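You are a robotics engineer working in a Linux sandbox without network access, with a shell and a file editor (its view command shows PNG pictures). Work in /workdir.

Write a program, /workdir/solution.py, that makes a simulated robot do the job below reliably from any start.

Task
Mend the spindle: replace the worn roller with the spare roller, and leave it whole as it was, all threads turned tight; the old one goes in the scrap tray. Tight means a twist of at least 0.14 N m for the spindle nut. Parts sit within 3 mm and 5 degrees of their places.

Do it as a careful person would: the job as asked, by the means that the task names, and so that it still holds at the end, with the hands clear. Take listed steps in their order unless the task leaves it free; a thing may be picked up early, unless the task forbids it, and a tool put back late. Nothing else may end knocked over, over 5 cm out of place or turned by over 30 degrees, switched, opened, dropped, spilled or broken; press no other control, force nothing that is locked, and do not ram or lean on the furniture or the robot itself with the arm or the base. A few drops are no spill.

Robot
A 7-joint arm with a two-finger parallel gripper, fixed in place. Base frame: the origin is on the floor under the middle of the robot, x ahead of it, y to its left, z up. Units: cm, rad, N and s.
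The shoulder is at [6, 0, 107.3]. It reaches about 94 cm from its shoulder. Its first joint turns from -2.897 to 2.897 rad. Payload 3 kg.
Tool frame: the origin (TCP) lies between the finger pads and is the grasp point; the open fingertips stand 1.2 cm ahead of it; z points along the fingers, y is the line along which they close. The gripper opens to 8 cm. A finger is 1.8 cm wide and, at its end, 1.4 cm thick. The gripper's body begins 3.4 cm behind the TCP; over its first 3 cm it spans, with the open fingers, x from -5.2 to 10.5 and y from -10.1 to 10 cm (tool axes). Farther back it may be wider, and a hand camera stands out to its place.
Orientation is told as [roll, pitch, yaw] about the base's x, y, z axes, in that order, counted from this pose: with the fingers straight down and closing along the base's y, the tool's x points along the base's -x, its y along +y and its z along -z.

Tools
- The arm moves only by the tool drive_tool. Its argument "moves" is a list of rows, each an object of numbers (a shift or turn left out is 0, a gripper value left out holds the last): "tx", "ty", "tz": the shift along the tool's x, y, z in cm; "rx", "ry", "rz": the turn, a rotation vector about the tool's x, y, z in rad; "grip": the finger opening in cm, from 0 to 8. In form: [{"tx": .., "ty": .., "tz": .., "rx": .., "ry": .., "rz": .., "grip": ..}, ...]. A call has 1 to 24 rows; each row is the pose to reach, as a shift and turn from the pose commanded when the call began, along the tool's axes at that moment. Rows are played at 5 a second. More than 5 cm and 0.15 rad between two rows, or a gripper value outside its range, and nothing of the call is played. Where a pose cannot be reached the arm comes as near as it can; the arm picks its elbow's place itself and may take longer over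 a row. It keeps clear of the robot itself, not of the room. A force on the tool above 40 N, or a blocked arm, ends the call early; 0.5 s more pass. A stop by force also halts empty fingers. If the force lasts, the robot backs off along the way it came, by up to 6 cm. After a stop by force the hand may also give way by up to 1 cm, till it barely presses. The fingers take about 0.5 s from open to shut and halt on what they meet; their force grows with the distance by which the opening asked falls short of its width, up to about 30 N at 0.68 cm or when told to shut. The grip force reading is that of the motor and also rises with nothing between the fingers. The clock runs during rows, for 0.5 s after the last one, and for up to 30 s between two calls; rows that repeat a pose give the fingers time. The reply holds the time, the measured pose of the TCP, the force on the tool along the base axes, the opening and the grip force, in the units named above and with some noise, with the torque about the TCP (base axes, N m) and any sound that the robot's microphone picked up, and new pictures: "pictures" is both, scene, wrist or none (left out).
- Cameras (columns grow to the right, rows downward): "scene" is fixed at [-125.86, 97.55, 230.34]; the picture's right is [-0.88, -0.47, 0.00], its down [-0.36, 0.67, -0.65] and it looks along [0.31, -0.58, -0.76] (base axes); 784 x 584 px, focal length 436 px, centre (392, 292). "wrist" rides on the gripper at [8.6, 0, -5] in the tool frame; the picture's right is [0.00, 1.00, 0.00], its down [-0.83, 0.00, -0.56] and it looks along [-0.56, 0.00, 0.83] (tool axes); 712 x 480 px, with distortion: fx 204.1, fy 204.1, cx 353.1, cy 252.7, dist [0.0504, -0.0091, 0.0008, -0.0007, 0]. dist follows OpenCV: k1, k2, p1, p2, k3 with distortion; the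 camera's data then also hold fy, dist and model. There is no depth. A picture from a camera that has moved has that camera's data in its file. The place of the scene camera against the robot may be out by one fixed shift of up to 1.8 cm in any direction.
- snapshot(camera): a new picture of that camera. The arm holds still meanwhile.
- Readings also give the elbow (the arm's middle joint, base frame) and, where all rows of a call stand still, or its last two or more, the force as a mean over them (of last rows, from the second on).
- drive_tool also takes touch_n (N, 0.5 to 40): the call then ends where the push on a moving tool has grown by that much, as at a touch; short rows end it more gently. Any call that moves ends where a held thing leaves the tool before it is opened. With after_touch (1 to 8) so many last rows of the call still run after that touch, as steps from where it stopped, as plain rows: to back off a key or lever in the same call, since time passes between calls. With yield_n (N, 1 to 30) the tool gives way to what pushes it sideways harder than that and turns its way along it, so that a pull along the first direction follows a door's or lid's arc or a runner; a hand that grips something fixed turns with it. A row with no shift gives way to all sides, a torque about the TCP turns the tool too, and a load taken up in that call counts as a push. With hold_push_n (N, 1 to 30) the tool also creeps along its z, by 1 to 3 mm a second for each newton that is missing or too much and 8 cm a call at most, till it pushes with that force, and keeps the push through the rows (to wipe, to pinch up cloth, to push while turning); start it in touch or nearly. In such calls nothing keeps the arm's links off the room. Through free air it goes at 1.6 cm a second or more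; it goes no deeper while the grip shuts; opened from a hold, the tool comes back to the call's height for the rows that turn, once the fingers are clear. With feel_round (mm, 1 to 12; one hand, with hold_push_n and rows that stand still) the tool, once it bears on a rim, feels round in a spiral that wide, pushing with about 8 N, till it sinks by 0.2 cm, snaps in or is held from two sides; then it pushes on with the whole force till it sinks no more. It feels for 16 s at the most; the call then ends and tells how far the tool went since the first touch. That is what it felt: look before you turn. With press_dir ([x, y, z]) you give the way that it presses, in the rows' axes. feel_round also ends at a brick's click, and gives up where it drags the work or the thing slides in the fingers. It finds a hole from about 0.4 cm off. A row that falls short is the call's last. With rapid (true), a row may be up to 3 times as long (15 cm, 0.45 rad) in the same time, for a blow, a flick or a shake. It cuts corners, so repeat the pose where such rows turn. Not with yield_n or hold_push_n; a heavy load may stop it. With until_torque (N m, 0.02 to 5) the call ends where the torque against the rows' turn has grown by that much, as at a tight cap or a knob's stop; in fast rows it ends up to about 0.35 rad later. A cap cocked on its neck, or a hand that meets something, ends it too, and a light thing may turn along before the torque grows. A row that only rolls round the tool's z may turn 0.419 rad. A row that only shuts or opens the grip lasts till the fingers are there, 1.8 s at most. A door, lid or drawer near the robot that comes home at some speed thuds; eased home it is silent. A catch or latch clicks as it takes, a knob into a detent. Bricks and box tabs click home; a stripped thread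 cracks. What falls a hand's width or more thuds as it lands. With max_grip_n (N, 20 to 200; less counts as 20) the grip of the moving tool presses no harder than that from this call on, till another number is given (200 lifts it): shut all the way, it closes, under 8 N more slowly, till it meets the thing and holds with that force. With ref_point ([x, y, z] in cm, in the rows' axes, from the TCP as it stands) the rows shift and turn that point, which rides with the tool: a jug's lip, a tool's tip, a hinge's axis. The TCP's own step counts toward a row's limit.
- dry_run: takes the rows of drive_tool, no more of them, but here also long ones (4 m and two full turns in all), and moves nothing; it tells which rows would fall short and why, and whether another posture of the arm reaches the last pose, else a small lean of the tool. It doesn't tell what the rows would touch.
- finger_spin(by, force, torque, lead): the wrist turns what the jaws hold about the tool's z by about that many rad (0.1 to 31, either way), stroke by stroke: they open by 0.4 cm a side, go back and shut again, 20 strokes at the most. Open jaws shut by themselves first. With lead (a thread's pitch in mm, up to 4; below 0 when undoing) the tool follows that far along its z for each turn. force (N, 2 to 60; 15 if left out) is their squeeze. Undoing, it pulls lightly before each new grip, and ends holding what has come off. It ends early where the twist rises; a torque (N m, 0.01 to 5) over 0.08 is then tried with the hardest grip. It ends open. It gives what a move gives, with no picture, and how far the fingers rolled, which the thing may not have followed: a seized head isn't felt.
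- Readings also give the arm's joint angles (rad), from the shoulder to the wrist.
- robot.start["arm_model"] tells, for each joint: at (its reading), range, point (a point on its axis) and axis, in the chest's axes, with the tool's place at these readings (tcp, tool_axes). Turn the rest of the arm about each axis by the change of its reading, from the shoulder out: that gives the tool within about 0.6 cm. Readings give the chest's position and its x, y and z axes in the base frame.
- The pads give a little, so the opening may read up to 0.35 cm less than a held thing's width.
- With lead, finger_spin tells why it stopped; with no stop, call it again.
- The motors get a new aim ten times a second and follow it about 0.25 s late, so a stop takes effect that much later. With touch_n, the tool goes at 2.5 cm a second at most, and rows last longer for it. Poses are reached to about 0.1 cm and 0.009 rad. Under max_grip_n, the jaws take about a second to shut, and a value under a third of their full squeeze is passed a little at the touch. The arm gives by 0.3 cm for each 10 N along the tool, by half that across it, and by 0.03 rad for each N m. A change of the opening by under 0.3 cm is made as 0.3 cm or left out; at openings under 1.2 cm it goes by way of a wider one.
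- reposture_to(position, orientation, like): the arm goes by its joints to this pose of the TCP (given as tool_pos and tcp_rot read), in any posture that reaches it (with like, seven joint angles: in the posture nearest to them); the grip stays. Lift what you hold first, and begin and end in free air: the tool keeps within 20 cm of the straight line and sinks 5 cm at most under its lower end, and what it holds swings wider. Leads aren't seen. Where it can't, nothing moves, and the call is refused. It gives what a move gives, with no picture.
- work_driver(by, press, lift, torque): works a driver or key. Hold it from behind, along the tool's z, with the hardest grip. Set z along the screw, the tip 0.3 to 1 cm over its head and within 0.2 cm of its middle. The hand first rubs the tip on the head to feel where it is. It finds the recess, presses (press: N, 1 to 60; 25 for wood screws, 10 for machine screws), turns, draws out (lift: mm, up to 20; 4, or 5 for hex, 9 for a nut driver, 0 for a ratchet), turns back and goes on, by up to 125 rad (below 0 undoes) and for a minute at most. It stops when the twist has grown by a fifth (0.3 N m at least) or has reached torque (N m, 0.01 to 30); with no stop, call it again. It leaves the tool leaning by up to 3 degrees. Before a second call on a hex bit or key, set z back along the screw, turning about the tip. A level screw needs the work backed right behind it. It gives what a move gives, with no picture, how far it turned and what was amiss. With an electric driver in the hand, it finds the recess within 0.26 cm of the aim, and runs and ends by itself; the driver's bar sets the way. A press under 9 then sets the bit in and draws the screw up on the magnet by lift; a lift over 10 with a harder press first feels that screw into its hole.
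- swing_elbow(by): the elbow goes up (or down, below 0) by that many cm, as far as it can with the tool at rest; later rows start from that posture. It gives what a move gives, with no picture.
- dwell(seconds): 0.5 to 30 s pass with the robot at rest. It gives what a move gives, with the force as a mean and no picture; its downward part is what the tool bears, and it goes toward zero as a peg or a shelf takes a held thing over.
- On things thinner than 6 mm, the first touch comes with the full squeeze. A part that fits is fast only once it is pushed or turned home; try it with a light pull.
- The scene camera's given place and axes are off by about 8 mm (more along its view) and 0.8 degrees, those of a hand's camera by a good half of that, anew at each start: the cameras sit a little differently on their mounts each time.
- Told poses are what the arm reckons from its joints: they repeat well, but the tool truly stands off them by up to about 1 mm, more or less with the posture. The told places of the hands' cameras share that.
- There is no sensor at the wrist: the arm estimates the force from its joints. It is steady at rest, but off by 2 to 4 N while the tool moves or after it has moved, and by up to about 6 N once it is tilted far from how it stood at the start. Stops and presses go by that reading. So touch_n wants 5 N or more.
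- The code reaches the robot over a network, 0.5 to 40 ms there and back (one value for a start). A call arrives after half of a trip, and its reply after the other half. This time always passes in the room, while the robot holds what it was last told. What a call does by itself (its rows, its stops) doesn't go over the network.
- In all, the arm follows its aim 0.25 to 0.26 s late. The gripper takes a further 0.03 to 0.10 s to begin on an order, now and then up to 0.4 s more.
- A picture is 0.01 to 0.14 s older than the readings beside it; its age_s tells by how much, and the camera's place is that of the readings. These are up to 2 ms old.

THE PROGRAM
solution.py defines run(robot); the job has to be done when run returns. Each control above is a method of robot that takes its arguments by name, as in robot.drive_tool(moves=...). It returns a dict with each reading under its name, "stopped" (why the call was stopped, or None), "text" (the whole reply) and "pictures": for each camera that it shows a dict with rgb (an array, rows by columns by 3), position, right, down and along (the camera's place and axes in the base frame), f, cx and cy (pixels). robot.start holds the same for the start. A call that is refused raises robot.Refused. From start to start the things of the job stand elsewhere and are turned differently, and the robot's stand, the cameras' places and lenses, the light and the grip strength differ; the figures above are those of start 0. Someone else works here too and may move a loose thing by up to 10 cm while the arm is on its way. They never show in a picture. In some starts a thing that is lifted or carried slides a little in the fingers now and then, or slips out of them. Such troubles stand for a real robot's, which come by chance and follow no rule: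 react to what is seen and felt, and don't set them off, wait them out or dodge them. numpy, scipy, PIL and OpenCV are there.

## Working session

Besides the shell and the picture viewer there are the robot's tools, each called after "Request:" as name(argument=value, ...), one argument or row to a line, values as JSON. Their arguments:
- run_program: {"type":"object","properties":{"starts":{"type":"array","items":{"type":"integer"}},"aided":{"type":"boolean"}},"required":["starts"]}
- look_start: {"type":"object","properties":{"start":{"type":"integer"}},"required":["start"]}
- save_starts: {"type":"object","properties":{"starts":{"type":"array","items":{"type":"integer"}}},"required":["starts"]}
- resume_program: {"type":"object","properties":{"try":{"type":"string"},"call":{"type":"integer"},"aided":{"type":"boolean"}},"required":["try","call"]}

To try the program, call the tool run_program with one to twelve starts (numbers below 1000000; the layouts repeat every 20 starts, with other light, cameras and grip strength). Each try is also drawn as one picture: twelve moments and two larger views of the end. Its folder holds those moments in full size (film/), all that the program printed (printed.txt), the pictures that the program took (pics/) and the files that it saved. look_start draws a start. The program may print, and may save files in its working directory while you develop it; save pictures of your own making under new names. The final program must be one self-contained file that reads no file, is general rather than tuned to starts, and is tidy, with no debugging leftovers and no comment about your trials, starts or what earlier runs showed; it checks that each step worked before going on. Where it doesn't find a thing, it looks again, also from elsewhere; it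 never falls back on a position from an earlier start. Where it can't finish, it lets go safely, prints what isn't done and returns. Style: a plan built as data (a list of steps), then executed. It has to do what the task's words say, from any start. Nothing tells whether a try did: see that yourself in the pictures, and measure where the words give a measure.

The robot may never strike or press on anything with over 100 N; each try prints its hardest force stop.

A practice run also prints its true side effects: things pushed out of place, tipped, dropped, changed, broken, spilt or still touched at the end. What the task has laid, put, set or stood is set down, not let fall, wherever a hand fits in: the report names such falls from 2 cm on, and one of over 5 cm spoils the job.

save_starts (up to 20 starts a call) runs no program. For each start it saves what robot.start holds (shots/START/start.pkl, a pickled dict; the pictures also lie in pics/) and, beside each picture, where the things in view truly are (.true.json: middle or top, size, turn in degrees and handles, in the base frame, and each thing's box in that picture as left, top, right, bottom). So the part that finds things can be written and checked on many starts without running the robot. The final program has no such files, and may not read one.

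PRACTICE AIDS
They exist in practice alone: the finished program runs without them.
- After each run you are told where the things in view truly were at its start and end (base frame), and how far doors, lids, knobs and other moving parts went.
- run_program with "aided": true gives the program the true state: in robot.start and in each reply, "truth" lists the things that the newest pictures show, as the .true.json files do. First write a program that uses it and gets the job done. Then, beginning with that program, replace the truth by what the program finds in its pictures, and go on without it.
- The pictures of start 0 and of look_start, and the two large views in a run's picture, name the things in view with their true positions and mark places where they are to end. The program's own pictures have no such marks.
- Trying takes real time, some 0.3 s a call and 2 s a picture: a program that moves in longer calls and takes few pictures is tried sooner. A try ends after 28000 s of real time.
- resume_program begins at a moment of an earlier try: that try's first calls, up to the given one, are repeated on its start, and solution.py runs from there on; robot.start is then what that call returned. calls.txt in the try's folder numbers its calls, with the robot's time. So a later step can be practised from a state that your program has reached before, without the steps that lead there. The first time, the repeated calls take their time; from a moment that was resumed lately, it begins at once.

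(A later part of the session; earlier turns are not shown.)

Request:
run_program(
  starts=[2,3,4,5,6,7,8,9,10,11],
  aided=true,
)

```text
start 2: the program ran to its end; ended at 893 s after 359 calls; force stops 0; side effects: none; picture: runs/017_start2/film.png
truly, at the start (base frame, cm): rubber roller middle [0.0, 70.2, 79.3], turned 0.0 degrees; spare roller middle [10.5, 75.7, 75.7], turned 52.0 degrees; rubber roller middle [0.0, 70.2, 88.5], turned 0.0 degrees; spindle nut middle [0.0, 70.2, 93.1], turned 0.0 degrees; worn roller middle [0.0, 70.2, 83.9], turned 0.0 degrees; scrap tray top [-0.9, 59.4, 74.4], turned -162.0 degrees; jotter middle [34.5, 59.7, 74.8], turned 3.0 degrees
truly, at the end (base frame, cm): rubber roller middle [0.0, 70.2, 79.3], turned 0.0 degrees; spare roller middle [0.0, 70.2, 83.9], turned -82.0 degrees; rubber roller middle [0.0, 70.2, 88.5], turned 0.0 degrees; steel collar middle [0.0, 70.2, 90.7], turned -1.0 degrees; bronze bush middle [0.0, 70.2, 91.8], turned 10.0 degrees; spindle nut middle [0.0, 70.2, 93.1], turned -11.0 degrees; worn roller middle [-1.0, 59.4, 76.1], turned -10.0 degrees; scrap tray top [-0.9, 59.4, 74.4], turned -162.0 degrees; scrap tray middle [-0.9, 59.4, 75.5], turned -162.0 degrees; leaflet middle [13.0, 103.6, 87.3], turned -6.0 degrees
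truly, parts that move: brown mailer left inner wall turns from 90 (shut) to 0 (open) degrees: 0 at the start, 0 to 0 on the way, 0 at the end; brown mailer left outer wall turns from 90 (shut) to 0 (open) degrees: -0 at the start, -0 to -0 on the way, -0 at the end; brown mailer left back ear turns from 90 (shut) to 0 (open) degrees: 0 at the start, 0 to 0 on the way, 0 at the end
The spindle is mended.

start 3: the program ran to its end; ended at 933 s after 353 calls; force stops 0; side effects: none; picture: runs/017_start3/film.png
truly, at the start (base frame, cm): rubber roller middle [63.8, 35.5, 79.3], turned -45.0 degrees; spare roller middle [54.4, 42.9, 75.7], turned -141.0 degrees; rubber roller middle [63.8, 35.5, 88.5], turned -45.0 degrees; steel collar middle [63.8, 35.5, 90.7], turned -45.0 degrees; bronze bush middle [63.8, 35.5, 91.8], turned -45.0 degrees; spindle nut middle [63.8, 35.5, 93.1], turned -45.0 degrees; worn roller middle [63.8, 35.5, 83.9], turned -45.0 degrees; scrap tray top [78.1, 26.9, 74.4], turned -145.0 degrees
truly, at the end (base frame, cm): rubber roller middle [63.8, 35.5, 79.3], turned -45.0 degrees; spare roller middle [63.8, 35.5, 83.9], turned -162.0 degrees; rubber roller middle [63.8, 35.5, 88.5], turned -46.0 degrees; steel collar middle [63.7, 35.5, 90.7], turned -45.0 degrees; bronze bush middle [63.8, 35.5, 91.8], turned -29.0 degrees; spindle nut middle [63.8, 35.5, 93.1], turned -45.0 degrees; worn roller middle [78.0, 26.9, 76.1], turned -21.0 degrees; scrap tray top [78.1, 26.9, 74.4], turned -145.0 degrees; scrap tray middle [78.1, 26.9, 75.5], turned -145.0 degrees; leaflet middle [93.9, 47.3, 87.3], turned -44.0 degrees
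truly, parts that move: brown mailer left inner wall turns from 90 (shut) to 0 (open) degrees: 0 at the start, 0 to 0 on the way, 0 at the end; brown mailer left wall top turns from 90 (shut) to 0 (open) degrees: 0 at the start, 0 to 0 on the way, 0 at the end; brown mailer left outer wall turns from 90 (shut) to 0 (open) degrees: -0 at the start, -0 to -0 on the way, -0 at the end; brown mailer left front ear turns from 90 (shut) to 0 (open) degrees: -0 at the start, -0 to -0 on the way, -0 at the end; brown mailer left back ear turns from 90 (shut) to 0 (open) degrees: 0 at the start, 0 to 0 on the way, 0 at the end
The spindle is mended.

start 4: the program ran to its end; ended at 950 s after 372 calls; force stops 0; side effects: none; picture: runs/017_start4/film.png
truly, at the start (base frame, cm): rubber roller middle [63.8, 42.6, 79.3], turned -45.0 degrees; spare roller middle [68.0, 49.4, 75.7], turned 29.0 degrees; rubber roller middle [63.8, 42.6, 88.5], turned -45.0 degrees; steel collar middle [63.8, 42.6, 90.7], turned -45.0 degrees; bronze bush middle [63.8, 42.6, 91.8], turned -45.0 degrees; spindle nut middle [63.8, 42.6, 93.1], turned -45.0 degrees; worn roller middle [63.8, 42.6, 83.9], turned -45.0 degrees; scrap tray top [53.2, 53.2, 74.4], turned -45.0 degrees
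truly, at the end (base frame, cm): rubber roller middle [63.8, 42.6, 79.3], turned -45.0 degrees; spare roller middle [63.8, 42.6, 83.9], turned 44.0 degrees; rubber roller middle [63.8, 42.6, 88.5], turned -44.0 degrees; steel collar middle [63.8, 42.6, 90.7], turned -62.0 degrees; bronze bush middle [63.8, 42.6, 91.8], turned -46.0 degrees; spindle nut middle [63.8, 42.6, 93.1], turned -42.0 degrees; worn roller middle [52.9, 52.7, 76.1], turned -22.0 degrees; scrap tray top [53.2, 53.2, 74.4], turned -45.0 degrees; scrap tray middle [53.2, 53.2, 75.5], turned -45.0 degrees; leaflet middle [93.7, 55.2, 87.3], turned -48.0 degrees
truly, parts that move: brown mailer left inner wall turns from 90 (shut) to 0 (open) degrees: 0 at the start, 0 to 0 on the way, 0 at the end; brown mailer left outer wall turns from 90 (shut) to 0 (open) degrees: -0 at the start, -0 to -0 on the way, -0 at the end; brown mailer left front ear turns from 90 (shut) to 0 (open) degrees: -0 at the start, -0 to -0 on the way, -0 at the end; brown mailer left back ear turns from 90 (shut) to 0 (open) degrees: 0 at the start, 0 to 0 on the way, 0 at the end; brown mailer left wall top turns from 90 (shut) to 0 (open) degrees: 0 at the start, 0 to 0 on the way, 0 at the end
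The spindle is mended.

start 5: the program ran to its end; ended at 828 s after 304 calls; force stops 0; side effects: none; picture: runs/017_start5/film.png
truly, at the start (base frame, cm): rubber roller middle [35.5, 63.8, 79.3], turned -45.0 degrees; spare roller middle [46.4, 53.9, 75.7], turned -108.0 degrees; rubber roller middle [35.5, 63.8, 88.5], turned -45.0 degrees; steel collar middle [35.5, 63.8, 90.7], turned -45.0 degrees; bronze bush middle [35.5, 63.8, 91.8], turned -45.0 degrees; spindle nut middle [35.5, 63.8, 93.1], turned -45.0 degrees; worn roller middle [35.5, 63.8, 83.9], turned -45.0 degrees; scrap tray top [24.9, 74.4, 74.4], turned -45.0 degrees
truly, at the end (base frame, cm): rubber roller middle [35.5, 63.8, 79.3], turned -45.0 degrees; spare roller middle [35.5, 63.7, 83.9], turned 86.0 degrees; rubber roller middle [35.5, 63.7, 88.5], turned -44.0 degrees; steel collar middle [35.5, 63.8, 90.7], turned -45.0 degrees; bronze bush middle [35.5, 63.8, 91.8], turned -78.0 degrees; spindle nut middle [35.5, 63.8, 93.1], turned -42.0 degrees; worn roller middle [24.4, 73.8, 76.1], turned -34.0 degrees; scrap tray top [24.9, 74.4, 74.4], turned -45.0 degrees; scrap tray middle [24.9, 74.4, 75.5], turned -45.0 degrees; leaflet middle [61.9, 79.6, 87.3], turned -55.0 degrees
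truly, parts that move: brown mailer left inner wall turns from 90 (shut) to 0 (open) degrees: 0 at the start, 0 to 0 on the way, 0 at the end; brown mailer left wall top turns from 90 (shut) to 0 (open) degrees: 0 at the start, 0 to 0 on the way, 0 at the end; brown mailer left front ear turns from 90 (shut) to 0 (open) degrees: -0 at the start, -0 to -0 on the way, -0 at the end; brown mailer left outer wall turns from 90 (shut) to 0 (open) degrees: -0 at the start, -0 to -0 on the way, -0 at the end; brown mailer left back ear turns from 90 (shut) to 0 (open) degrees: 0 at the start, 0 to 0 on the way, 0 at the end
The spindle is mended.

start 6: the program ran to its end; ended at 806 s after 292 calls; force stops 0; side effects: none; picture: runs/017_start6/film.png
truly, at the start (base frame, cm): rubber roller middle [20.0, 70.2, 79.3], turned 0.0 degrees; nylon spacer middle [20.0, 70.2, 81.6], turned 0.0 degrees; spare roller middle [9.0, 71.4, 75.7], turned -105.0 degrees; nylon spacer middle [20.0, 70.2, 86.2], turned 0.0 degrees; rubber roller middle [20.0, 70.2, 88.5], turned 0.0 degrees; steel collar middle [20.0, 70.2, 90.7], turned 0.0 degrees; bronze bush middle [20.0, 70.2, 91.8], turned 0.0 degrees; spindle nut middle [20.0, 70.2, 93.1], turned 0.0 degrees; worn roller middle [20.0, 70.2, 83.9], turned 0.0 degrees; scrap tray top [36.7, 72.5, 74.4], turned 154.0 degrees
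truly, at the end (base frame, cm): rubber roller middle [20.0, 70.2, 79.3], turned 0.0 degrees; spare roller middle [20.0, 70.2, 83.9], turned -115.0 degrees; rubber roller middle [20.0, 70.2, 88.5], turned 1.0 degrees; steel collar middle [20.0, 70.2, 90.7], turned 40.0 degrees; bronze bush middle [20.0, 70.2, 91.8], turned -4.0 degrees; spindle nut middle [20.0, 70.2, 93.1], turned 30.0 degrees; worn roller middle [36.7, 71.8, 76.1], turned 23.0 degrees; scrap tray top [36.7, 72.5, 74.4], turned 154.0 degrees; scrap tray middle [36.7, 72.5, 75.5], turned 154.0 degrees; leaflet middle [33.9, 102.6, 87.3], turned 9.0 degrees
truly, parts that move: brown mailer left inner wall turns from 90 (shut) to 0 (open) degrees: 0 at the start, 0 to 0 on the way, 0 at the end; brown mailer left wall top turns from 90 (shut) to 0 (open) degrees: 0 at the start, 0 to 0 on the way, 0 at the end; brown mailer left outer wall turns from 90 (shut) to 0 (open) degrees: -0 at the start, -0 to -0 on the way, -0 at the end; brown mailer left front ear turns from 90 (shut) to 0 (open) degrees: -0 at the start, -0 to -0 on the way, -0 at the end; brown mailer left back ear turns from 90 (shut) to 0 (open) degrees: 0 at the start, 0 to 0 on the way, 0 at the end
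The spindle is mended.

start 7: the program ran to its end; ended at 605 s after 57 calls; force stops 0; side effects: none; picture: runs/017_start7/film.png
truly, at the start (base frame, cm): rubber roller middle [53.2, -60.3, 79.3], turned -135.0 degrees; nylon spacer middle [53.2, -60.3, 81.6], turned -135.0 degrees; spare roller middle [45.8, -55.4, 75.7], turned -160.0 degrees; nylon spacer middle [53.2, -60.3, 86.2], turned -135.0 degrees; rubber roller middle [53.2, -60.3, 88.5], turned -135.0 degrees; steel collar middle [53.2, -60.3, 90.7], turned -135.0 degrees; bronze bush middle [53.2, -60.3, 91.8], turned -135.0 degrees; spindle nut middle [53.2, -60.3, 93.1], turned -135.0 degrees; worn roller middle [53.2, -60.3, 83.9], turned -135.0 degrees; scrap tray top [63.8, -49.7, 74.4], turned -135.0 degrees
truly, at the end (base frame, cm): rubber roller middle [53.2, -60.3, 79.3], turned -135.0 degrees; spare roller middle [45.8, -55.4, 75.7], turned -160.0 degrees; rubber roller middle [53.2, -60.3, 88.5], turned -135.0 degrees; steel collar middle [53.2, -60.3, 90.7], turned -135.0 degrees; bronze bush middle [53.2, -60.3, 91.8], turned -135.0 degrees; spindle nut middle [53.2, -60.3, 93.9], turned 89.0 degrees; worn roller middle [53.2, -60.3, 83.9], turned -135.0 degrees; scrap tray top [63.8, -49.7, 74.4], turned -135.0 degrees; scrap tray middle [63.8, -49.7, 75.5], turned -135.0 degrees; leaflet middle [66.1, -93.9, 87.3], turned -138.0 degrees; diary middle [29.7, -85.6, 74.8], turned -137.0 degrees; jotter middle [21.3, -77.2, 74.8], turned -132.0 degrees; planner middle [38.0, -93.9, 74.8], turned -131.0 degrees
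truly, parts that move: brown mailer left inner wall turns from 90 (shut) to 0 (open) degrees: 0 at the start, 0 to 0 on the way, 0 at the end
Stopped: the nut does not come off. Not done: unscrew the nut; take off the bush; take off the collar; take off the upper roller; take off the spacer; put the worn roller in the tray; fit the spare roller; put back the spacer; put back the upper roller; put back the collar; put back the bush; screw the nut tight; take the hand away

start 8: the program ran to its end; ended at 1017 s after 488 calls; force stops 0; side effects: none; picture: runs/017_start8/film.png
truly, at the start (base frame, cm): rubber roller middle [49.6, -56.7, 79.3], turned -135.0 degrees; spare roller middle [25.7, -57.7, 75.7], turned -150.0 degrees; rubber roller middle [49.6, -56.7, 88.5], turned -135.0 degrees; steel collar middle [49.6, -56.7, 90.7], turned -135.0 degrees; bronze bush middle [49.6, -56.7, 91.8], turned -135.0 degrees; spindle nut middle [49.6, -56.7, 93.1], turned -135.0 degrees; worn roller middle [49.6, -56.7, 83.9], turned -135.0 degrees; scrap tray top [60.2, -46.1, 74.4], turned -135.0 degrees
truly, at the end (base frame, cm): rubber roller middle [49.6, -56.7, 79.3], turned -135.0 degrees; spare roller middle [49.6, -56.7, 83.9], turned -143.0 degrees; rubber roller middle [49.6, -56.7, 88.5], turned -134.0 degrees; steel collar middle [49.6, -56.7, 90.7], turned -135.0 degrees; bronze bush middle [49.6, -56.7, 91.8], turned -135.0 degrees; spindle nut middle [49.6, -56.7, 93.1], turned 48.0 degrees; worn roller middle [60.1, -46.0, 76.1], turned -111.0 degrees; scrap tray top [60.3, -46.1, 74.4], turned -135.0 degrees; scrap tray middle [60.3, -46.1, 75.5], turned -135.0 degrees; leaflet middle [64.1, -80.6, 87.3], turned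 -116.0 degrees
truly, parts that move: brown mailer left inner wall turns from 90 (shut) to 0 (open) degrees: 0 at the start, 0 to 0 on the way, 0 at the end; brown mailer left wall top turns from 90 (shut) to 0 (open) degrees: 0 at the start, 0 to 0 on the way, 0 at the end; brown mailer left outer wall turns from 90 (shut) to 0 (open) degrees: -0 at the start, -0 to -0 on the way, -0 at the end; brown mailer left front ear turns from 90 (shut) to 0 (open) degrees: -0 at the start, -0 to -0 on the way, -0 at the end; brown mailer left back ear turns from 90 (shut) to 0 (open) degrees: 0 at the start, 0 to 0 on the way, 0 at the end
The spindle is mended.

start 9: the program ran to its end; ended at 683 s after 250 calls; force stops 0; side effects: none; picture: runs/017_start9/film.png
truly, at the start (base frame, cm): rubber roller middle [20.0, 70.2, 79.3], turned 0.0 degrees; spare roller middle [10.7, 70.9, 75.7], turned -131.0 degrees; rubber roller middle [20.0, 70.2, 88.5], turned 0.0 degrees; spindle nut middle [20.0, 70.2, 93.1], turned 0.0 degrees; worn roller middle [20.0, 70.2, 83.9], turned 0.0 degrees; scrap tray top [21.8, 59.9, 74.4], turned -88.0 degrees
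truly, at the end (base frame, cm): rubber roller middle [20.0, 70.2, 79.3], turned 0.0 degrees; nylon spacer middle [20.0, 70.2, 81.6], turned 0.0 degrees; spare roller middle [20.0, 70.2, 83.9], turned -139.0 degrees; nylon spacer middle [20.0, 70.2, 86.2], turned -5.0 degrees; rubber roller middle [20.0, 70.2, 88.5], turned 1.0 degrees; steel collar middle [9.5, 69.4, 74.5], turned -15.0 degrees; spindle nut middle [33.6, 65.8, 74.7], turned 4.0 degrees; worn roller middle [21.8, 60.0, 76.1], turned 9.0 degrees; scrap tray top [21.8, 59.9, 74.4], turned -88.0 degrees; scrap tray middle [21.8, 59.9, 75.5], turned -88.0 degrees; jotter middle [54.5, 59.7, 74.8], turned 3.0 degrees
truly, parts that move: brown mailer left inner wall turns from 90 (shut) to 0 (open) degrees: 0 at the start, 0 to 0 on the way, 0 at the end; brown mailer left wall top turns from 90 (shut) to 0 (open) degrees: 0 at the start, 0 to 0 on the way, 0 at the end; brown mailer left outer wall turns from 90 (shut) to 0 (open) degrees: -0 at the start, -0 to -0 on the way, -0 at the end; brown mailer left front ear turns from 90 (shut) to 0 (open) degrees: -0 at the start, -0 to -0 on the way, -0 at the end; brown mailer left back ear turns from 90 (shut) to 0 (open) degrees: 0 at the start, 0 to 0 on the way, 0 at the end; brown mailer front wall turns from 90 (shut) to 0 (open) degrees: 0 at the start, 0 to 0 on the way, 0 at the end
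Stopped: there is no room for the hand and the collar. Not done: put back the collar; put back the bush; screw the nut tight; take the hand away

start 10: the program ran to its end; ended at 821 s after 299 calls; force stops 0; side effects: none; picture: runs/017_start10/film.png
truly, at the start (base frame, cm): rubber roller middle [35.5, 56.7, 79.3], turned -45.0 degrees; spare roller middle [50.1, 44.9, 75.7], turned 6.0 degrees; rubber roller middle [35.5, 56.7, 88.5], turned -45.0 degrees; steel collar middle [35.5, 56.7, 90.7], turned -45.0 degrees; bronze bush middle [35.5, 56.7, 91.8], turned -45.0 degrees; spindle nut middle [35.5, 56.7, 93.1], turned -45.0 degrees; worn roller middle [35.5, 56.7, 83.9], turned -45.0 degrees; scrap tray top [24.9, 67.3, 74.4], turned -45.0 degrees
truly, at the end (base frame, cm): rubber roller middle [35.5, 56.7, 79.3], turned -45.0 degrees; spare roller middle [35.5, 56.7, 83.9], turned 18.0 degrees; rubber roller middle [35.5, 56.7, 88.5], turned -45.0 degrees; steel collar middle [35.5, 56.7, 90.7], turned -44.0 degrees; bronze bush middle [35.5, 56.7, 91.8], turned -45.0 degrees; spindle nut middle [35.5, 56.7, 93.1], turned -44.0 degrees; worn roller middle [24.9, 67.3, 76.1], turned -34.0 degrees; scrap tray top [24.9, 67.4, 74.4], turned -45.0 degrees; leaflet middle [58.7, 68.4, 87.3], turned -44.0 degrees; scrap tray middle [24.9, 67.4, 75.5], turned -45.0 degrees
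truly, parts that move: brown mailer left inner wall turns from 90 (shut) to 0 (open) degrees: 0 at the start, 0 to 0 on the way, 0 at the end; brown mailer left wall top turns from 90 (shut) to 0 (open) degrees: 0 at the start, 0 to 0 on the way, 0 at the end; brown mailer left outer wall turns from 90 (shut) to 0 (open) degrees: -0 at the start, -0 to -0 on the way, -0 at the end; brown mailer left front ear turns from 90 (shut) to 0 (open) degrees: -0 at the start, -0 to -0 on the way, -0 at the end; brown mailer left back ear turns from 90 (shut) to 0 (open) degrees: 0 at the start, 0 to 0 on the way, 0 at the end
The spindle is mended.

start 11: the program ran to its end; ended at 904 s after 340 calls; force stops 0; side effects: none; picture: runs/017_start11/film.png
truly, at the start (base frame, cm): rubber roller middle [28.4, 56.7, 79.3], turned -45.0 degrees; spare roller middle [26.7, 70.8, 75.7], turned 58.0 degrees; rubber roller middle [28.4, 56.7, 88.5], turned -45.0 degrees; steel collar middle [28.4, 56.7, 90.7], turned -45.0 degrees; bronze bush middle [28.4, 56.7, 91.8], turned -45.0 degrees; spindle nut middle [28.4, 56.7, 93.1], turned -45.0 degrees; worn roller middle [28.4, 56.7, 83.9], turned -45.0 degrees; scrap tray top [17.8, 67.3, 74.4], turned -45.0 degrees
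truly, at the end (base frame, cm): rubber roller middle [28.4, 56.7, 79.3], turned -45.0 degrees; spare roller middle [28.4, 56.7, 83.9], turned 28.0 degrees; rubber roller middle [28.4, 56.7, 88.5], turned -21.0 degrees; steel collar middle [28.5, 56.7, 90.7], turned -45.0 degrees; bronze bush middle [28.4, 56.7, 91.8], turned -46.0 degrees; spindle nut middle [28.4, 56.7, 93.1], turned -38.0 degrees; worn roller middle [18.0, 67.3, 76.1], turned -34.0 degrees; scrap tray top [17.8, 67.3, 74.4], turned -45.0 degrees; scrap tray middle [17.8, 67.3, 75.5], turned -45.0 degrees; leaflet middle [65.0, 71.1, 87.3], turned -43.0 degrees
truly, parts that move: brown mailer left inner wall turns from 90 (shut) to 0 (open) degrees: 0 at the start, 0 to 0 on the way, 0 at the end; brown mailer left outer wall turns from 90 (shut) to 0 (open) degrees: -0 at the start, -0 to -0 on the way, -0 at the end; brown mailer left back ear turns from 90 (shut) to 0 (open) degrees: 0 at the start, 0 to 0 on the way, 0 at the end; brown mailer left front ear turns from 90 (shut) to 0 (open) degrees: -0 at the start, -0 to -0 on the way, -0 at the end; brown mailer left lid wing turns from 90 (shut) to 0 (open) degrees: 0 at the start, 0 to 0 on the way, 0 at the end; brown mailer left wall top turns from 90 (shut) to 0 (open) degrees: 0 at the start, 0 to 0 on the way, 0 at the end
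The spindle is mended.
```

```bash
cd /workdir; for n in 2 3 4 5 6 7 8 9 10 11; do echo "== $n"; grep -h "TROUBLE\|SLIP\|search\|missing\|EVENT" runs/017_start$n/notes.txt | grep -v "come off its\|twist at the" | cut -c1-190; echo pecks $(grep peck runs/017_start$n/notes.txt | awk '{print $5}' | uniq -c | tr '\n' ' '); done
```

```text
== 2
pecks 3 spare 1 spacer 5 upper 4 collar 3 bush 2 nut
== 3
c163 p40 t488 EVENT drive_tool stopped in row 4: the held thing left the tool; the commanded pose is now the measured one [59.79 38.45 98.49] ['heard: thud']
c163 p40 t488 SLIP spare roller [59.79 38.45 98.49]
c166 p41 t490 search spare roller 0.734 [57.85 40.12 73.99] [0.00 0.00 1.00]
c200 p49 t550 search spacer 0.792 [49.38 43.69 73.99] [0.00 0.00 1.00]
c289 p67 t687 EVENT drive_tool stopped in row 4: the held thing left the tool; the commanded pose is now the measured one [63.01 43.75 96.73] ['heard: thud']
c289 p67 t687 SLIP bush [63.01 43.75 96.73]
c293 p68 t691 search bush 0.720 [62.51 45.72 73.99] [0.00 0.00 1.00]
pecks 1 spare 1 spacer 1 upper 1 collar 1 bush 2 nut
== 4
c167 p39 t490 search spacer 0.776 [38.91 49.52 73.95] [0.00 0.00 1.00]
c232 p52 t596 EVENT drive_tool stopped in row 3: the held thing left the tool; the commanded pose is now the measured one [61.89 33.05 96.62] ['heard: thud']
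c232 p52 t596 SLIP collar [61.89 33.05 96.62]
c236 p53 t600 search collar 0.684 [61.24 31.35 73.95] [0.00 0.00 1.00]
c246 p56 t621 EVENT drive_tool stopped in row 5: the held thing left the tool; the commanded pose is now the measured one [61.35 31.25 80.17] []
c246 p56 t621 SLIP collar [61.35 31.25 80.17]
c250 p57 t626 search collar 0.713 [61.11 31.37 73.95] [0.00 0.00 1.00]
c261 p60 t648 EVENT drive_tool stopped in row 9: the held thing left the tool; the commanded pose is now the measured one [61.22 31.28 85.53] []
c261 p60 t648 SLIP collar [61.22 31.28 85.53]
c265 p61 t653 search collar 0.697 [61.12 31.25 73.95] [0.00 0.00 1.00]
c323 p74 t744 EVENT drive_tool stopped in row 7: the held thing left the tool; the commanded pose is now the measured one [68.27 32.14 82.90] []
c323 p74 t744 SLIP nut [68.27 32.14 82.90]
c327 p75 t748 search nut 0.709 [68.19 32.22 73.95] [0.00 0.00 1.00]
pecks 1 spare 1 spacer 1 upper 1 collar 1 bush 3 nut
== 5
c61 p16 t277 EVENT drive_tool stopped in row 7: the held thing left the tool; the commanded pose is now the measured one [36.92 51.71 96.60] ['heard: thud']
c61 p16 t277 SLIP bush [36.92 51.71 96.60]
c65 p17 t281 search bush 0.665 [36.86 52.04 73.97] [0.00 0.00 1.00]
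pecks 1 spare 1 spacer 1 upper 1 collar 1 bush 2 nut
== 6
c130 p32 t429 missing nut 0.106 [15.81 67.74 74.02]
c156 p37 t470 missing nut 0.686 [11.13 61.29 74.02]
pecks 1 spare 1 spacer 1 upper 1 collar 1 bush 2 nut
== 7
c42 p13 t468 TROUBLE nut the nut does not come off
c53 p14 t597 EVENT finger_spin the grip shut on nothing [53.13 -60.18 96.18] []
c54 p14 t599 EVENT finger_spin the jaws are shut, and hold nothing [53.13 -60.18 96.18] []
c55 p14 t601 EVENT finger_spin the jaws are shut, and hold nothing [53.13 -60.18 96.18] []
c56 p14 t603 EVENT finger_spin the jaws are shut, and hold nothing [53.13 -60.18 96.18] []
c57 p14 t605 EVENT finger_spin the jaws are shut, and hold nothing [53.13 -60.18 96.18] []
c57 p14 t605 TROUBLE nut the nut does not come off
pecks
== 8
c405 p60 t794 TROUBLE nut the nut does not find the shaft's end
pecks 1 spare 1 spacer 1 upper 1 collar 8 bush 29 nut
== 9
c126 p30 t446 missing spacer 0.280 [14.39 55.90 73.82]
c223 p50 t608 EVENT drive_tool stopped in row 6: the held thing left the tool; the commanded pose is now the measured one [11.34 71.66 96.47] ['heard: thud']
c223 p50 t608 SLIP collar [11.34 71.66 96.47]
c227 p51 t612 search collar 0.684 [9.09 36.43 75.07] [1.00 0.00 0.00]
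c234 p54 t634 search collar 0.743 [44.20 44.91 75.07] [-0.26 0.97 0.00]
c243 p57 t658 search collar 0.645 [27.74 45.75 75.07] [0.00 1.00 0.00]
c250 p60 t683 search collar 0.652 [20.53 74.40 75.07] [0.97 0.26 0.00]
c250 p60 t683 TROUBLE collar there is no room for the hand and the collar
c250 p60 t683 TROUBLE collar there is no room for the hand and the collar
pecks 2 spare 1 spacer 1 upper
== 10
pecks 1 spare 1 spacer 1 upper 1 collar 1 bush 2 nut
== 11
c209 p49 t574 search upper roller 0.710 [18.66 47.99 74.06] [0.00 0.00 1.00]
pecks 2 spare 1 spacer 1 upper 4 collar 2 bush 2 nut
```

```bash
cd /workdir; cat runs/017_start7/notes.txt | cut -c1-200; for n in 2 3 4 5 6 8 10 11; do grep -h " screw\| pull\|first turn" runs/017_start$n/notes.txt | cut -c1-150; done
```

```text
c10 p4 t16 calibrated [53.14 -60.52 93.18] 5 5 [0.20 -0.02 -0.17 0.01 0.01 0.01]
c27 p12 t39 calibrated [53.14 -60.29 93.98] 13 13 [0.39 0.13 -0.51 0.00 0.00 0.00]
c30 p12 t46 felt [53.14 -60.29 93.96] [53.14 -60.29 93.98]
c31 p12 t47 spare 0.681 [45.84 -55.44 74.11] tray [63.59 -49.79 74.11]
c33 p13 t52 refit spare roller 0.732 [-0.01 -0.06 0.00]
c36 p13 t56 closed nut 2.690 38.600 [0.20 0.10 1.00] [-0.91 0.85 0.01 1.12 -0.01 1.17 -2.09]
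c37 p13 t123 unscrew [53.18 -60.27 94.26] 4.180 None
c38 p13 t196 unscrew [53.14 -60.23 94.56] 4.160 None
c39 p13 t264 unscrew [53.20 -60.21 94.78] 4.130 None
c40 p13 t336 unscrew [53.09 -60.24 95.04] 4.210 None
c41 p13 t406 unscrew [53.18 -60.19 95.13] 4.260 None
c42 p13 t468 unscrew [52.98 -60.31 95.32] 4.200 None
c42 p13 t468 TROUBLE nut the nut does not come off
c45 p14 t471 refit spare roller 0.730 [0.02 -0.06 0.00]
c51 p14 t477 closed nut 2.640 39.000 [1.00 0.10 1.10] [-0.95 0.83 0.07 1.12 -0.07 1.19 -2.06]
c52 p14 t545 unscrew [53.13 -60.23 95.53] 4.160 None
c53 p14 t597 EVENT finger_spin the grip shut on nothing [53.13 -60.18 96.18] []
c53 p14 t597 unscrew [53.13 -60.18 96.18] 0.000 the grip shut on nothing
c54 p14 t599 EVENT finger_spin the jaws are shut, and hold nothing [53.13 -60.18 96.18] []
c54 p14 t599 unscrew [53.13 -60.18 96.18] 0.000 the jaws are shut, and hold nothing
c55 p14 t601 EVENT finger_spin the jaws are shut, and hold nothing [53.13 -60.18 96.18] []
c55 p14 t601 unscrew [53.13 -60.18 96.18] 0.000 the jaws are shut, and hold nothing
c56 p14 t603 EVENT finger_spin the jaws are shut, and hold nothing [53.13 -60.18 96.18] []
c56 p14 t603 unscrew [53.13 -60.18 96.18] 0.000 the jaws are shut, and hold nothing
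c57 p14 t605 EVENT finger_spin the jaws are shut, and hold nothing [53.13 -60.18 96.18] []
c57 p14 t605 unscrew [53.13 -60.18 96.18] 0.000 the jaws are shut, and hold nothing
c57 p14 t605 TROUBLE nut the nut does not come off
c343 p60 t742 first turn -0.780 [-0.20 5.60 2.90] [-0.29 0.19 -0.05] [2.09 0.68 -0.55 1.52 0.38 1.05 1.86]
c344 p60 t744 pull True 0.000 [-0.10 6.80 0.20]
c352 p60 t820 screw [0.00 0.00 -1.24] None 19.897
c353 p60 t886 screw [0.00 0.00 -1.42] the twist at the wrist rose to the torque asked for 13.631
c341 p77 t769 first turn -0.760 [2.90 -0.90 2.10] [-0.27 0.07 0.24] [1.05 0.61 -0.60 1.65 0.39 1.01 1.85]
c342 p77 t771 pull True 0.000 [1.40 0.30 -0.10]
c347 p77 t845 screw [0.00 0.00 -1.17] None 19.897
c348 p77 t915 screw [0.00 0.00 -1.36] None 14.486
c349 p77 t926 screw [0.00 0.00 -1.37] the twist at the wrist rose to the torque asked for 0.017
c358 p79 t800 first turn -0.849 [2.10 -0.40 4.70] [-0.20 -0.08 0.10] [1.06 0.74 -0.57 1.43 0.43 1.10 1.85]
c359 p79 t801 pull True 0.000 [3.00 1.40 0.60]
c365 p79 t876 screw [0.00 0.00 -1.34] None 19.897
c366 p79 t943 screw [0.00 0.00 -1.74] the twist at the wrist rose to the torque asked for 13.352
c289 p59 t676 first turn -0.719 [-1.60 -3.40 3.30] [0.11 -0.20 0.02] [1.63 0.70 -0.63 1.51 0.45 1.08 1.83]
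c290 p59 t679 pull True 0.000 [-0.30 -0.10 -0.90]
c297 p59 t753 screw [0.00 0.00 -1.09] None 19.897
c298 p59 t821 screw [0.00 0.00 -1.43] the twist at the wrist rose to the torque asked for 13.980
c279 p60 t658 first turn -0.710 [0.20 0.10 3.30] [-0.13 -0.08 -0.02] [1.76 0.70 -0.51 1.46 0.36 1.07 1.87]
c280 p60 t659 pull True 0.000 [0.50 0.10 -0.90]
c285 p60 t732 screw [0.00 0.00 -1.19] None 19.722
c286 p60 t799 screw [0.00 0.00 -1.43] the twist at the wrist rose to the torque asked for 13.788
c474 p61 t870 first turn -0.562 [0.90 11.00 1.40] [0.10 0.06 0.05] [-0.47 0.72 -0.60 1.46 0.44 1.10 1.82]
c475 p61 t871 pull True 0.000 [-1.60 -0.70 0.70]
c483 p61 t946 screw [0.00 0.00 -0.97] None 19.897
c484 p61 t1012 screw [0.00 0.00 -1.38] the twist at the wrist rose to the torque asked for 13.526
c285 p60 t663 first turn -0.720 [-3.00 -5.40 4.60] [0.17 -0.02 0.00] [1.62 0.48 -0.59 1.83 0.33 0.93 1.86]
c286 p60 t665 pull True 0.000 [-0.40 -2.00 -0.70]
c292 p60 t740 screw [0.00 0.00 -1.12] None 20.001
c293 p60 t814 screw [0.00 0.00 -1.40] the twist at the wrist rose to the torque asked for 13.614
c327 p68 t743 first turn -0.780 [1.80 3.40 4.40] [-0.08 0.26 0.15] [1.64 0.36 -0.47 1.96 0.22 0.86 1.92]
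c328 p68 t745 pull True 0.000 [1.00 1.30 0.50]
c333 p68 t821 screw [0.00 0.00 -1.20] None 20.001
c334 p68 t898 screw [0.00 0.00 -1.44] the twist at the wrist rose to the torque asked for 13.177
```

```bash
cd /workdir; for n in 2 3 4 5 6 7 8 9 10 11; do echo "== $n $(grep -h 'closed nut' runs/017_start$n/notes.txt | head -1| cut -d' ' -f3,6-) | felt $(grep -h ' felt' runs/017_start$n/notes.txt | cut -d' ' -f5-)"; grep -h " unscrew" runs/017_start$n/notes.txt | cut -d' ' -f3,5-8 | tr '\n' '|'; echo; done; grep -h "peck\|hold\|calib" runs/017_start8/notes.txt | cut -c1-140
```

```text
== 2 t58 2.720 37.300 [2.40 -1.70 0.10] [1.58 0.62 0.10 1.53 -0.07 1.00 -2.05] | felt [-0.07 70.20 93.84] [-0.07 70.20 93.82]
t126 [-0.04 70.19 94.10] 4.280|t198 [-0.07 70.23 94.55] 4.150|t242 [-0.02 70.21 95.27] 2.650|
== 3 t84 2.650 40.200 [0.60 0.90 -2.00] [0.50 0.53 0.06 1.67 -0.04 0.95 -2.06] | felt [63.76 35.46 93.84] [63.76 35.46 93.86]
t152 [63.76 35.49 94.19] 4.170|t224 [63.77 35.54 94.60] 4.170|t268 [63.73 35.54 95.32] 2.650|
== 4 t60 2.690 35.100 [1.60 0.10 -0.60] [0.63 0.65 0.01 1.46 -0.01 1.02 -2.08] | felt [63.70 42.64 93.80] [63.70 42.64 93.82]
t128 [63.74 42.69 94.18] 4.170|t200 [63.73 42.62 94.64] 4.170|t244 [63.73 42.69 95.33] 2.630|
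== 5 t54 2.670 40.100 [0.20 0.30 0.30] [1.08 0.61 0.07 1.54 -0.05 0.99 -2.06] | felt [35.49 63.74 93.88] [35.49 63.74 93.84]
t123 [35.52 63.80 94.21] 4.150|t196 [35.50 63.76 94.56] 4.150|t240 [35.50 63.78 95.11] 2.660|
== 6 t54 2.660 37.000 [0.90 0.60 0.60] [1.32 0.65 0.07 1.47 -0.05 1.02 -2.06] | felt [20.02 70.18 93.90] [20.02 70.18 93.89]
t121 [20.03 70.19 94.23] 4.170|t195 [20.04 70.18 94.53] 4.170|t238 [20.05 70.16 95.17] 2.660|
== 7 t56 2.690 38.600 [0.20 0.10 1.00] [-0.91 0.85 0.01 1.12 -0.01 1.17 -2.09] | felt [53.14 -60.29 93.96] [53.14 -60.29 93.98]
t123 [53.18 -60.27 94.26] 4.180|t196 [53.14 -60.23 94.56] 4.160|t264 [53.20 -60.21 94.78] 4.130|t336 [53.09 -60.24 95.04] 4.210|t406 [53.18 -60.19 95.13] 4.260|t468 [52.98 -60.31 95.32] 4.200|t545 [53.13 -60.23 95.53] 4.160|t597 [53.13 -60.18 96.18] 0.000|t599 [53.13 -60.18 96.18] 0.000|t601 [53.13 -60.18 96.18] 0.000|t603 [53.13 -60.18 96.18] 0.000|t605 [53.13 -60.18 96.18] 0.000|
== 8 t58 2.690 35.800 [1.20 -3.20 -0.70] [-0.92 0.65 0.00 1.47 0.00 1.02 -2.09] | felt [49.59 -56.66 93.88] [49.59 -56.66 93.93]
t124 [49.62 -56.65 94.23] 4.150|t197 [49.66 -56.69 94.47] 4.150|t262 [49.66 -56.67 95.17] 2.720|
== 9 t63 2.690 37.100 [-0.90 -1.70 0.10] [1.32 0.65 0.07 1.46 -0.05 1.02 -2.07] | felt [19.92 70.28 93.75] [19.92 70.28 93.69]
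t130 [19.90 70.23 94.08] 4.160|t201 [19.92 70.22 94.56] 4.160|t245 [19.89 70.15 95.33] 2.670|
== 10 t56 2.670 30.300 [-1.20 -2.20 -0.90] [1.04 0.42 0.05 1.85 -0.03 0.87 -2.07] | felt [35.55 56.78 93.91] [35.55 56.78 93.95]
t126 [35.57 56.73 94.29] 4.160|t197 [35.58 56.74 94.68] 4.160|t240 [35.61 56.69 95.47] 2.670|
== 11 t55 2.700 40.000 [0.40 -1.50 0.30] [1.16 0.34 0.04 1.97 -0.01 0.83 -2.08] | felt [28.41 56.74 93.91] [28.41 56.74 93.93]
t125 [28.42 56.73 94.16] 4.160|t196 [28.40 56.77 94.51] 4.160|t239 [28.38 56.68 95.19] 2.670|
c10 p4 t17 calibrated [49.67 -56.56 94.36] 5 5 [0.88 -0.42 0.03 -0.00 -0.00 0.00]
c27 p12 t40 calibrated [49.59 -56.66 93.93] 13 13 [0.79 -0.52 0.33 0.00 -0.00 0.00]
c45 p14 t265 hold nut 0.509 [0.12 -0.01 0.00] [0.07 0.02 1.42]
c62 p17 t294 hold bush 0.438 [0.21 -0.03 -0.00] [0.21 0.01 1.46]
c79 p20 t324 hold collar 0.383 [0.15 -0.03 -0.00] [0.19 -0.00 1.43]
c96 p23 t358 hold upper roller 0.406 [0.13 -0.06 -0.00] [0.14 -0.03 3.58]
c113 p26 t397 hold spacer 0.293 [-0.02 -0.06 -0.02] [-1.12 -0.05 1.32]
c151 p34 t470 hold spare roller 0.547 [0.05 0.10 0.04] [-2.16 0.02 2.42]
c154 p35 t478 hold spare roller 0.410 [-0.01 -0.02 -0.01] [-2.16 0.00 2.42]
c159 p35 t484 peck spare roller [0.01 0.07 -0.00] False -2.181 [-0.20 -2.20 0.80] -0.264
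c174 p39 t511 hold spacer 0.422 [-0.01 0.01 -0.01] [-1.09 0.02 1.31]
c177 p40 t518 hold spacer 0.243 [0.00 0.07 0.00] [-1.08 0.10 1.32]
c182 p40 t525 peck spacer [-0.05 0.01 -0.00] False -2.170 [-1.70 1.80 0.50] -0.155
c200 p44 t551 hold upper roller 0.393 [0.15 -0.01 -0.00] [0.13 0.03 3.57]
c203 p45 t558 hold upper roller 0.419 [-0.06 0.00 0.00] [0.07 0.03 3.57]
c208 p45 t564 peck upper roller [-0.03 -0.00 -0.00] False -2.170 [-1.20 0.20 1.40] 0.169
c223 p49 t588 hold collar 0.422 [-0.02 0.01 0.00] [-0.03 -0.02 1.44]
c226 p50 t594 hold collar 0.374 [-0.01 0.01 -0.00] [-0.03 -0.01 1.44]
c230 p50 t600 peck collar [-0.00 0.01 -0.00] False -2.120 [-1.90 1.40 1.80] 0.164
c248 p54 t624 hold bush 0.465 [0.08 0.00 0.00] [0.10 0.01 1.41]
c251 p55 t630 hold bush 0.391 [0.25 0.00 0.00] [0.35 0.01 1.41]
c256 p55 t635 peck bush [0.07 0.08 0.00] True -0.332 [-1.70 0.00 2.60] 0.147
c262 p55 t641 peck bush [-0.09 -0.04 -0.00] True -0.320 [-1.20 0.60 1.60] 0.145
c268 p55 t646 peck bush [0.12 -0.11 0.00] True -0.310 [-3.40 -1.50 2.50] 0.141
c272 p55 t650 peck bush [-0.09 0.17 -0.00] True -0.302 [-2.60 0.40 2.40] 0.143
c278 p55 t657 peck bush [0.02 -0.26 -0.00] True -1.362 [-2.90 -0.20 2.70] 0.141
c284 p55 t663 peck bush [-0.11 -0.16 0.00] True -1.382 [-3.50 0.40 1.40] 0.140
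c287 p55 t666 peck bush [-0.06 -0.20 0.00] True -1.382 [-2.90 1.20 1.70] 0.138
c290 p55 t670 peck bush [-0.16 -0.25 0.00] False -2.129 [1.40 -3.60 2.30] 0.133
c307 p59 t692 hold nut 0.491 [0.07 0.04 -0.00] [0.11 0.02 1.41]
c310 p60 t698 hold nut 0.496 [-0.01 -0.01 -0.00] [0.10 0.01 1.41]
c315 p60 t704 peck nut [-0.35 0.20 0.00] True -0.400 [-2.70 -0.30 2.10] 0.124
c319 p60 t708 peck nut [-0.00 -0.01 -0.00] True -0.579 [-1.70 0.10 1.10] 0.120
c325 p60 t715 peck nut [0.05 0.05 0.00] True -0.590 [-1.00 1.00 1.80] 0.120
c331 p60 t721 peck nut [-0.06 0.08 0.00] True -0.549 [-0.70 1.10 1.00] 0.119
c337 p60 t727 peck nut [-0.05 -0.12 -0.00] True -0.310 [-2.80 -0.50 1.30] 0.119
c343 p60 t734 peck nut [0.18 -0.03 0.00] True -0.530 [-1.40 -0.70 0.80] 0.119
c349 p60 t739 peck nut [0.10 0.15 0.00] True -0.510 [-1.20 -0.50 2.20] 0.120
c355 p60 t745 peck nut [0.12 -0.05 -0.00] True -0.260 [-1.00 -0.20 1.30] 0.119
c361 p60 t750 peck nut [0.01 0.17 0.00] True -0.450 [-2.80 -1.20 1.90] 0.119
c367 p60 t756 peck nut [0.25 0.07 0.00] True -0.230 [-2.20 0.60 1.00] 0.119
c372 p60 t761 peck nut [0.04 -0.07 0.00] True -0.219 [-1.30 0.70 0.80] 0.115
c377 p60 t766 peck nut [0.05 0.11 -0.00] True -0.480 [-2.30 0.70 0.50] 0.117
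c383 p60 t772 peck nut [-0.10 0.02 0.00] True -0.230 [-0.70 -0.70 1.40] 0.117
c388 p60 t777 peck nut [0.11 0.07 -0.00] True -0.479 [-2.10 0.70 0.20] 0.113
c394 p60 t783 peck nut [0.17 0.11 0.00] True -0.460 [-2.00 -0.10 1.50] 0.113
c400 p60 t789 peck nut [0.07 -0.07 0.00] True -0.210 [-2.30 0.30 0.00] 0.117
c405 p60 t794 peck nut [-0.04 0.15 0.00] True -0.450 [-1.70 0.40 0.60] 0.113
c408 p61 t796 hold nut 0.341 [0.65 0.06 -0.00] [0.75 0.06 1.40]
c410 p61 t799 peck nut [-0.40 0.17 0.00] True -0.208 [-2.20 0.60 1.30] 0.115
c413 p61 t803 peck nut [-0.02 -0.01 -0.00] True -0.223 [-2.30 1.00 -0.40] 0.112
c418 p61 t808 peck nut [0.11 0.07 0.00] True -0.213 [-0.30 0.40 0.50] 0.112
c424 p61 t814 peck nut [0.23 -0.11 -0.00] True -0.209 [-2.00 0.00 1.10] 0.113
c430 p61 t820 peck nut [-0.19 0.12 0.00] True -0.233 [-1.30 1.00 2.90] 0.112
c436 p61 t826 peck nut [-0.02 -0.16 -0.00] True -0.203 [-0.90 0.90 0.30] 0.110
c442 p61 t832 peck nut [-0.05 0.24 0.00] True -0.219 [-2.10 -0.10 2.90] 0.113
c448 p61 t838 peck nut [-0.19 -0.08 0.00] True -0.203 [-2.20 0.20 1.20] 0.108
c454 p61 t844 peck nut [0.15 0.16 -0.00] True -0.195 [-2.80 0.60 1.50] 0.110
c460 p61 t850 peck nut [0.03 -0.26 0.00] True -0.207 [-3.20 -0.50 -0.20] 0.110
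c466 p61 t856 peck nut [0.31 0.09 -0.00] True -0.207 [-1.40 1.50 1.60] 0.110
c472 p61 t862 peck nut [-0.19 -0.28 -0.00] True -0.454 [-1.00 -4.90 -2.70] 0.106
```

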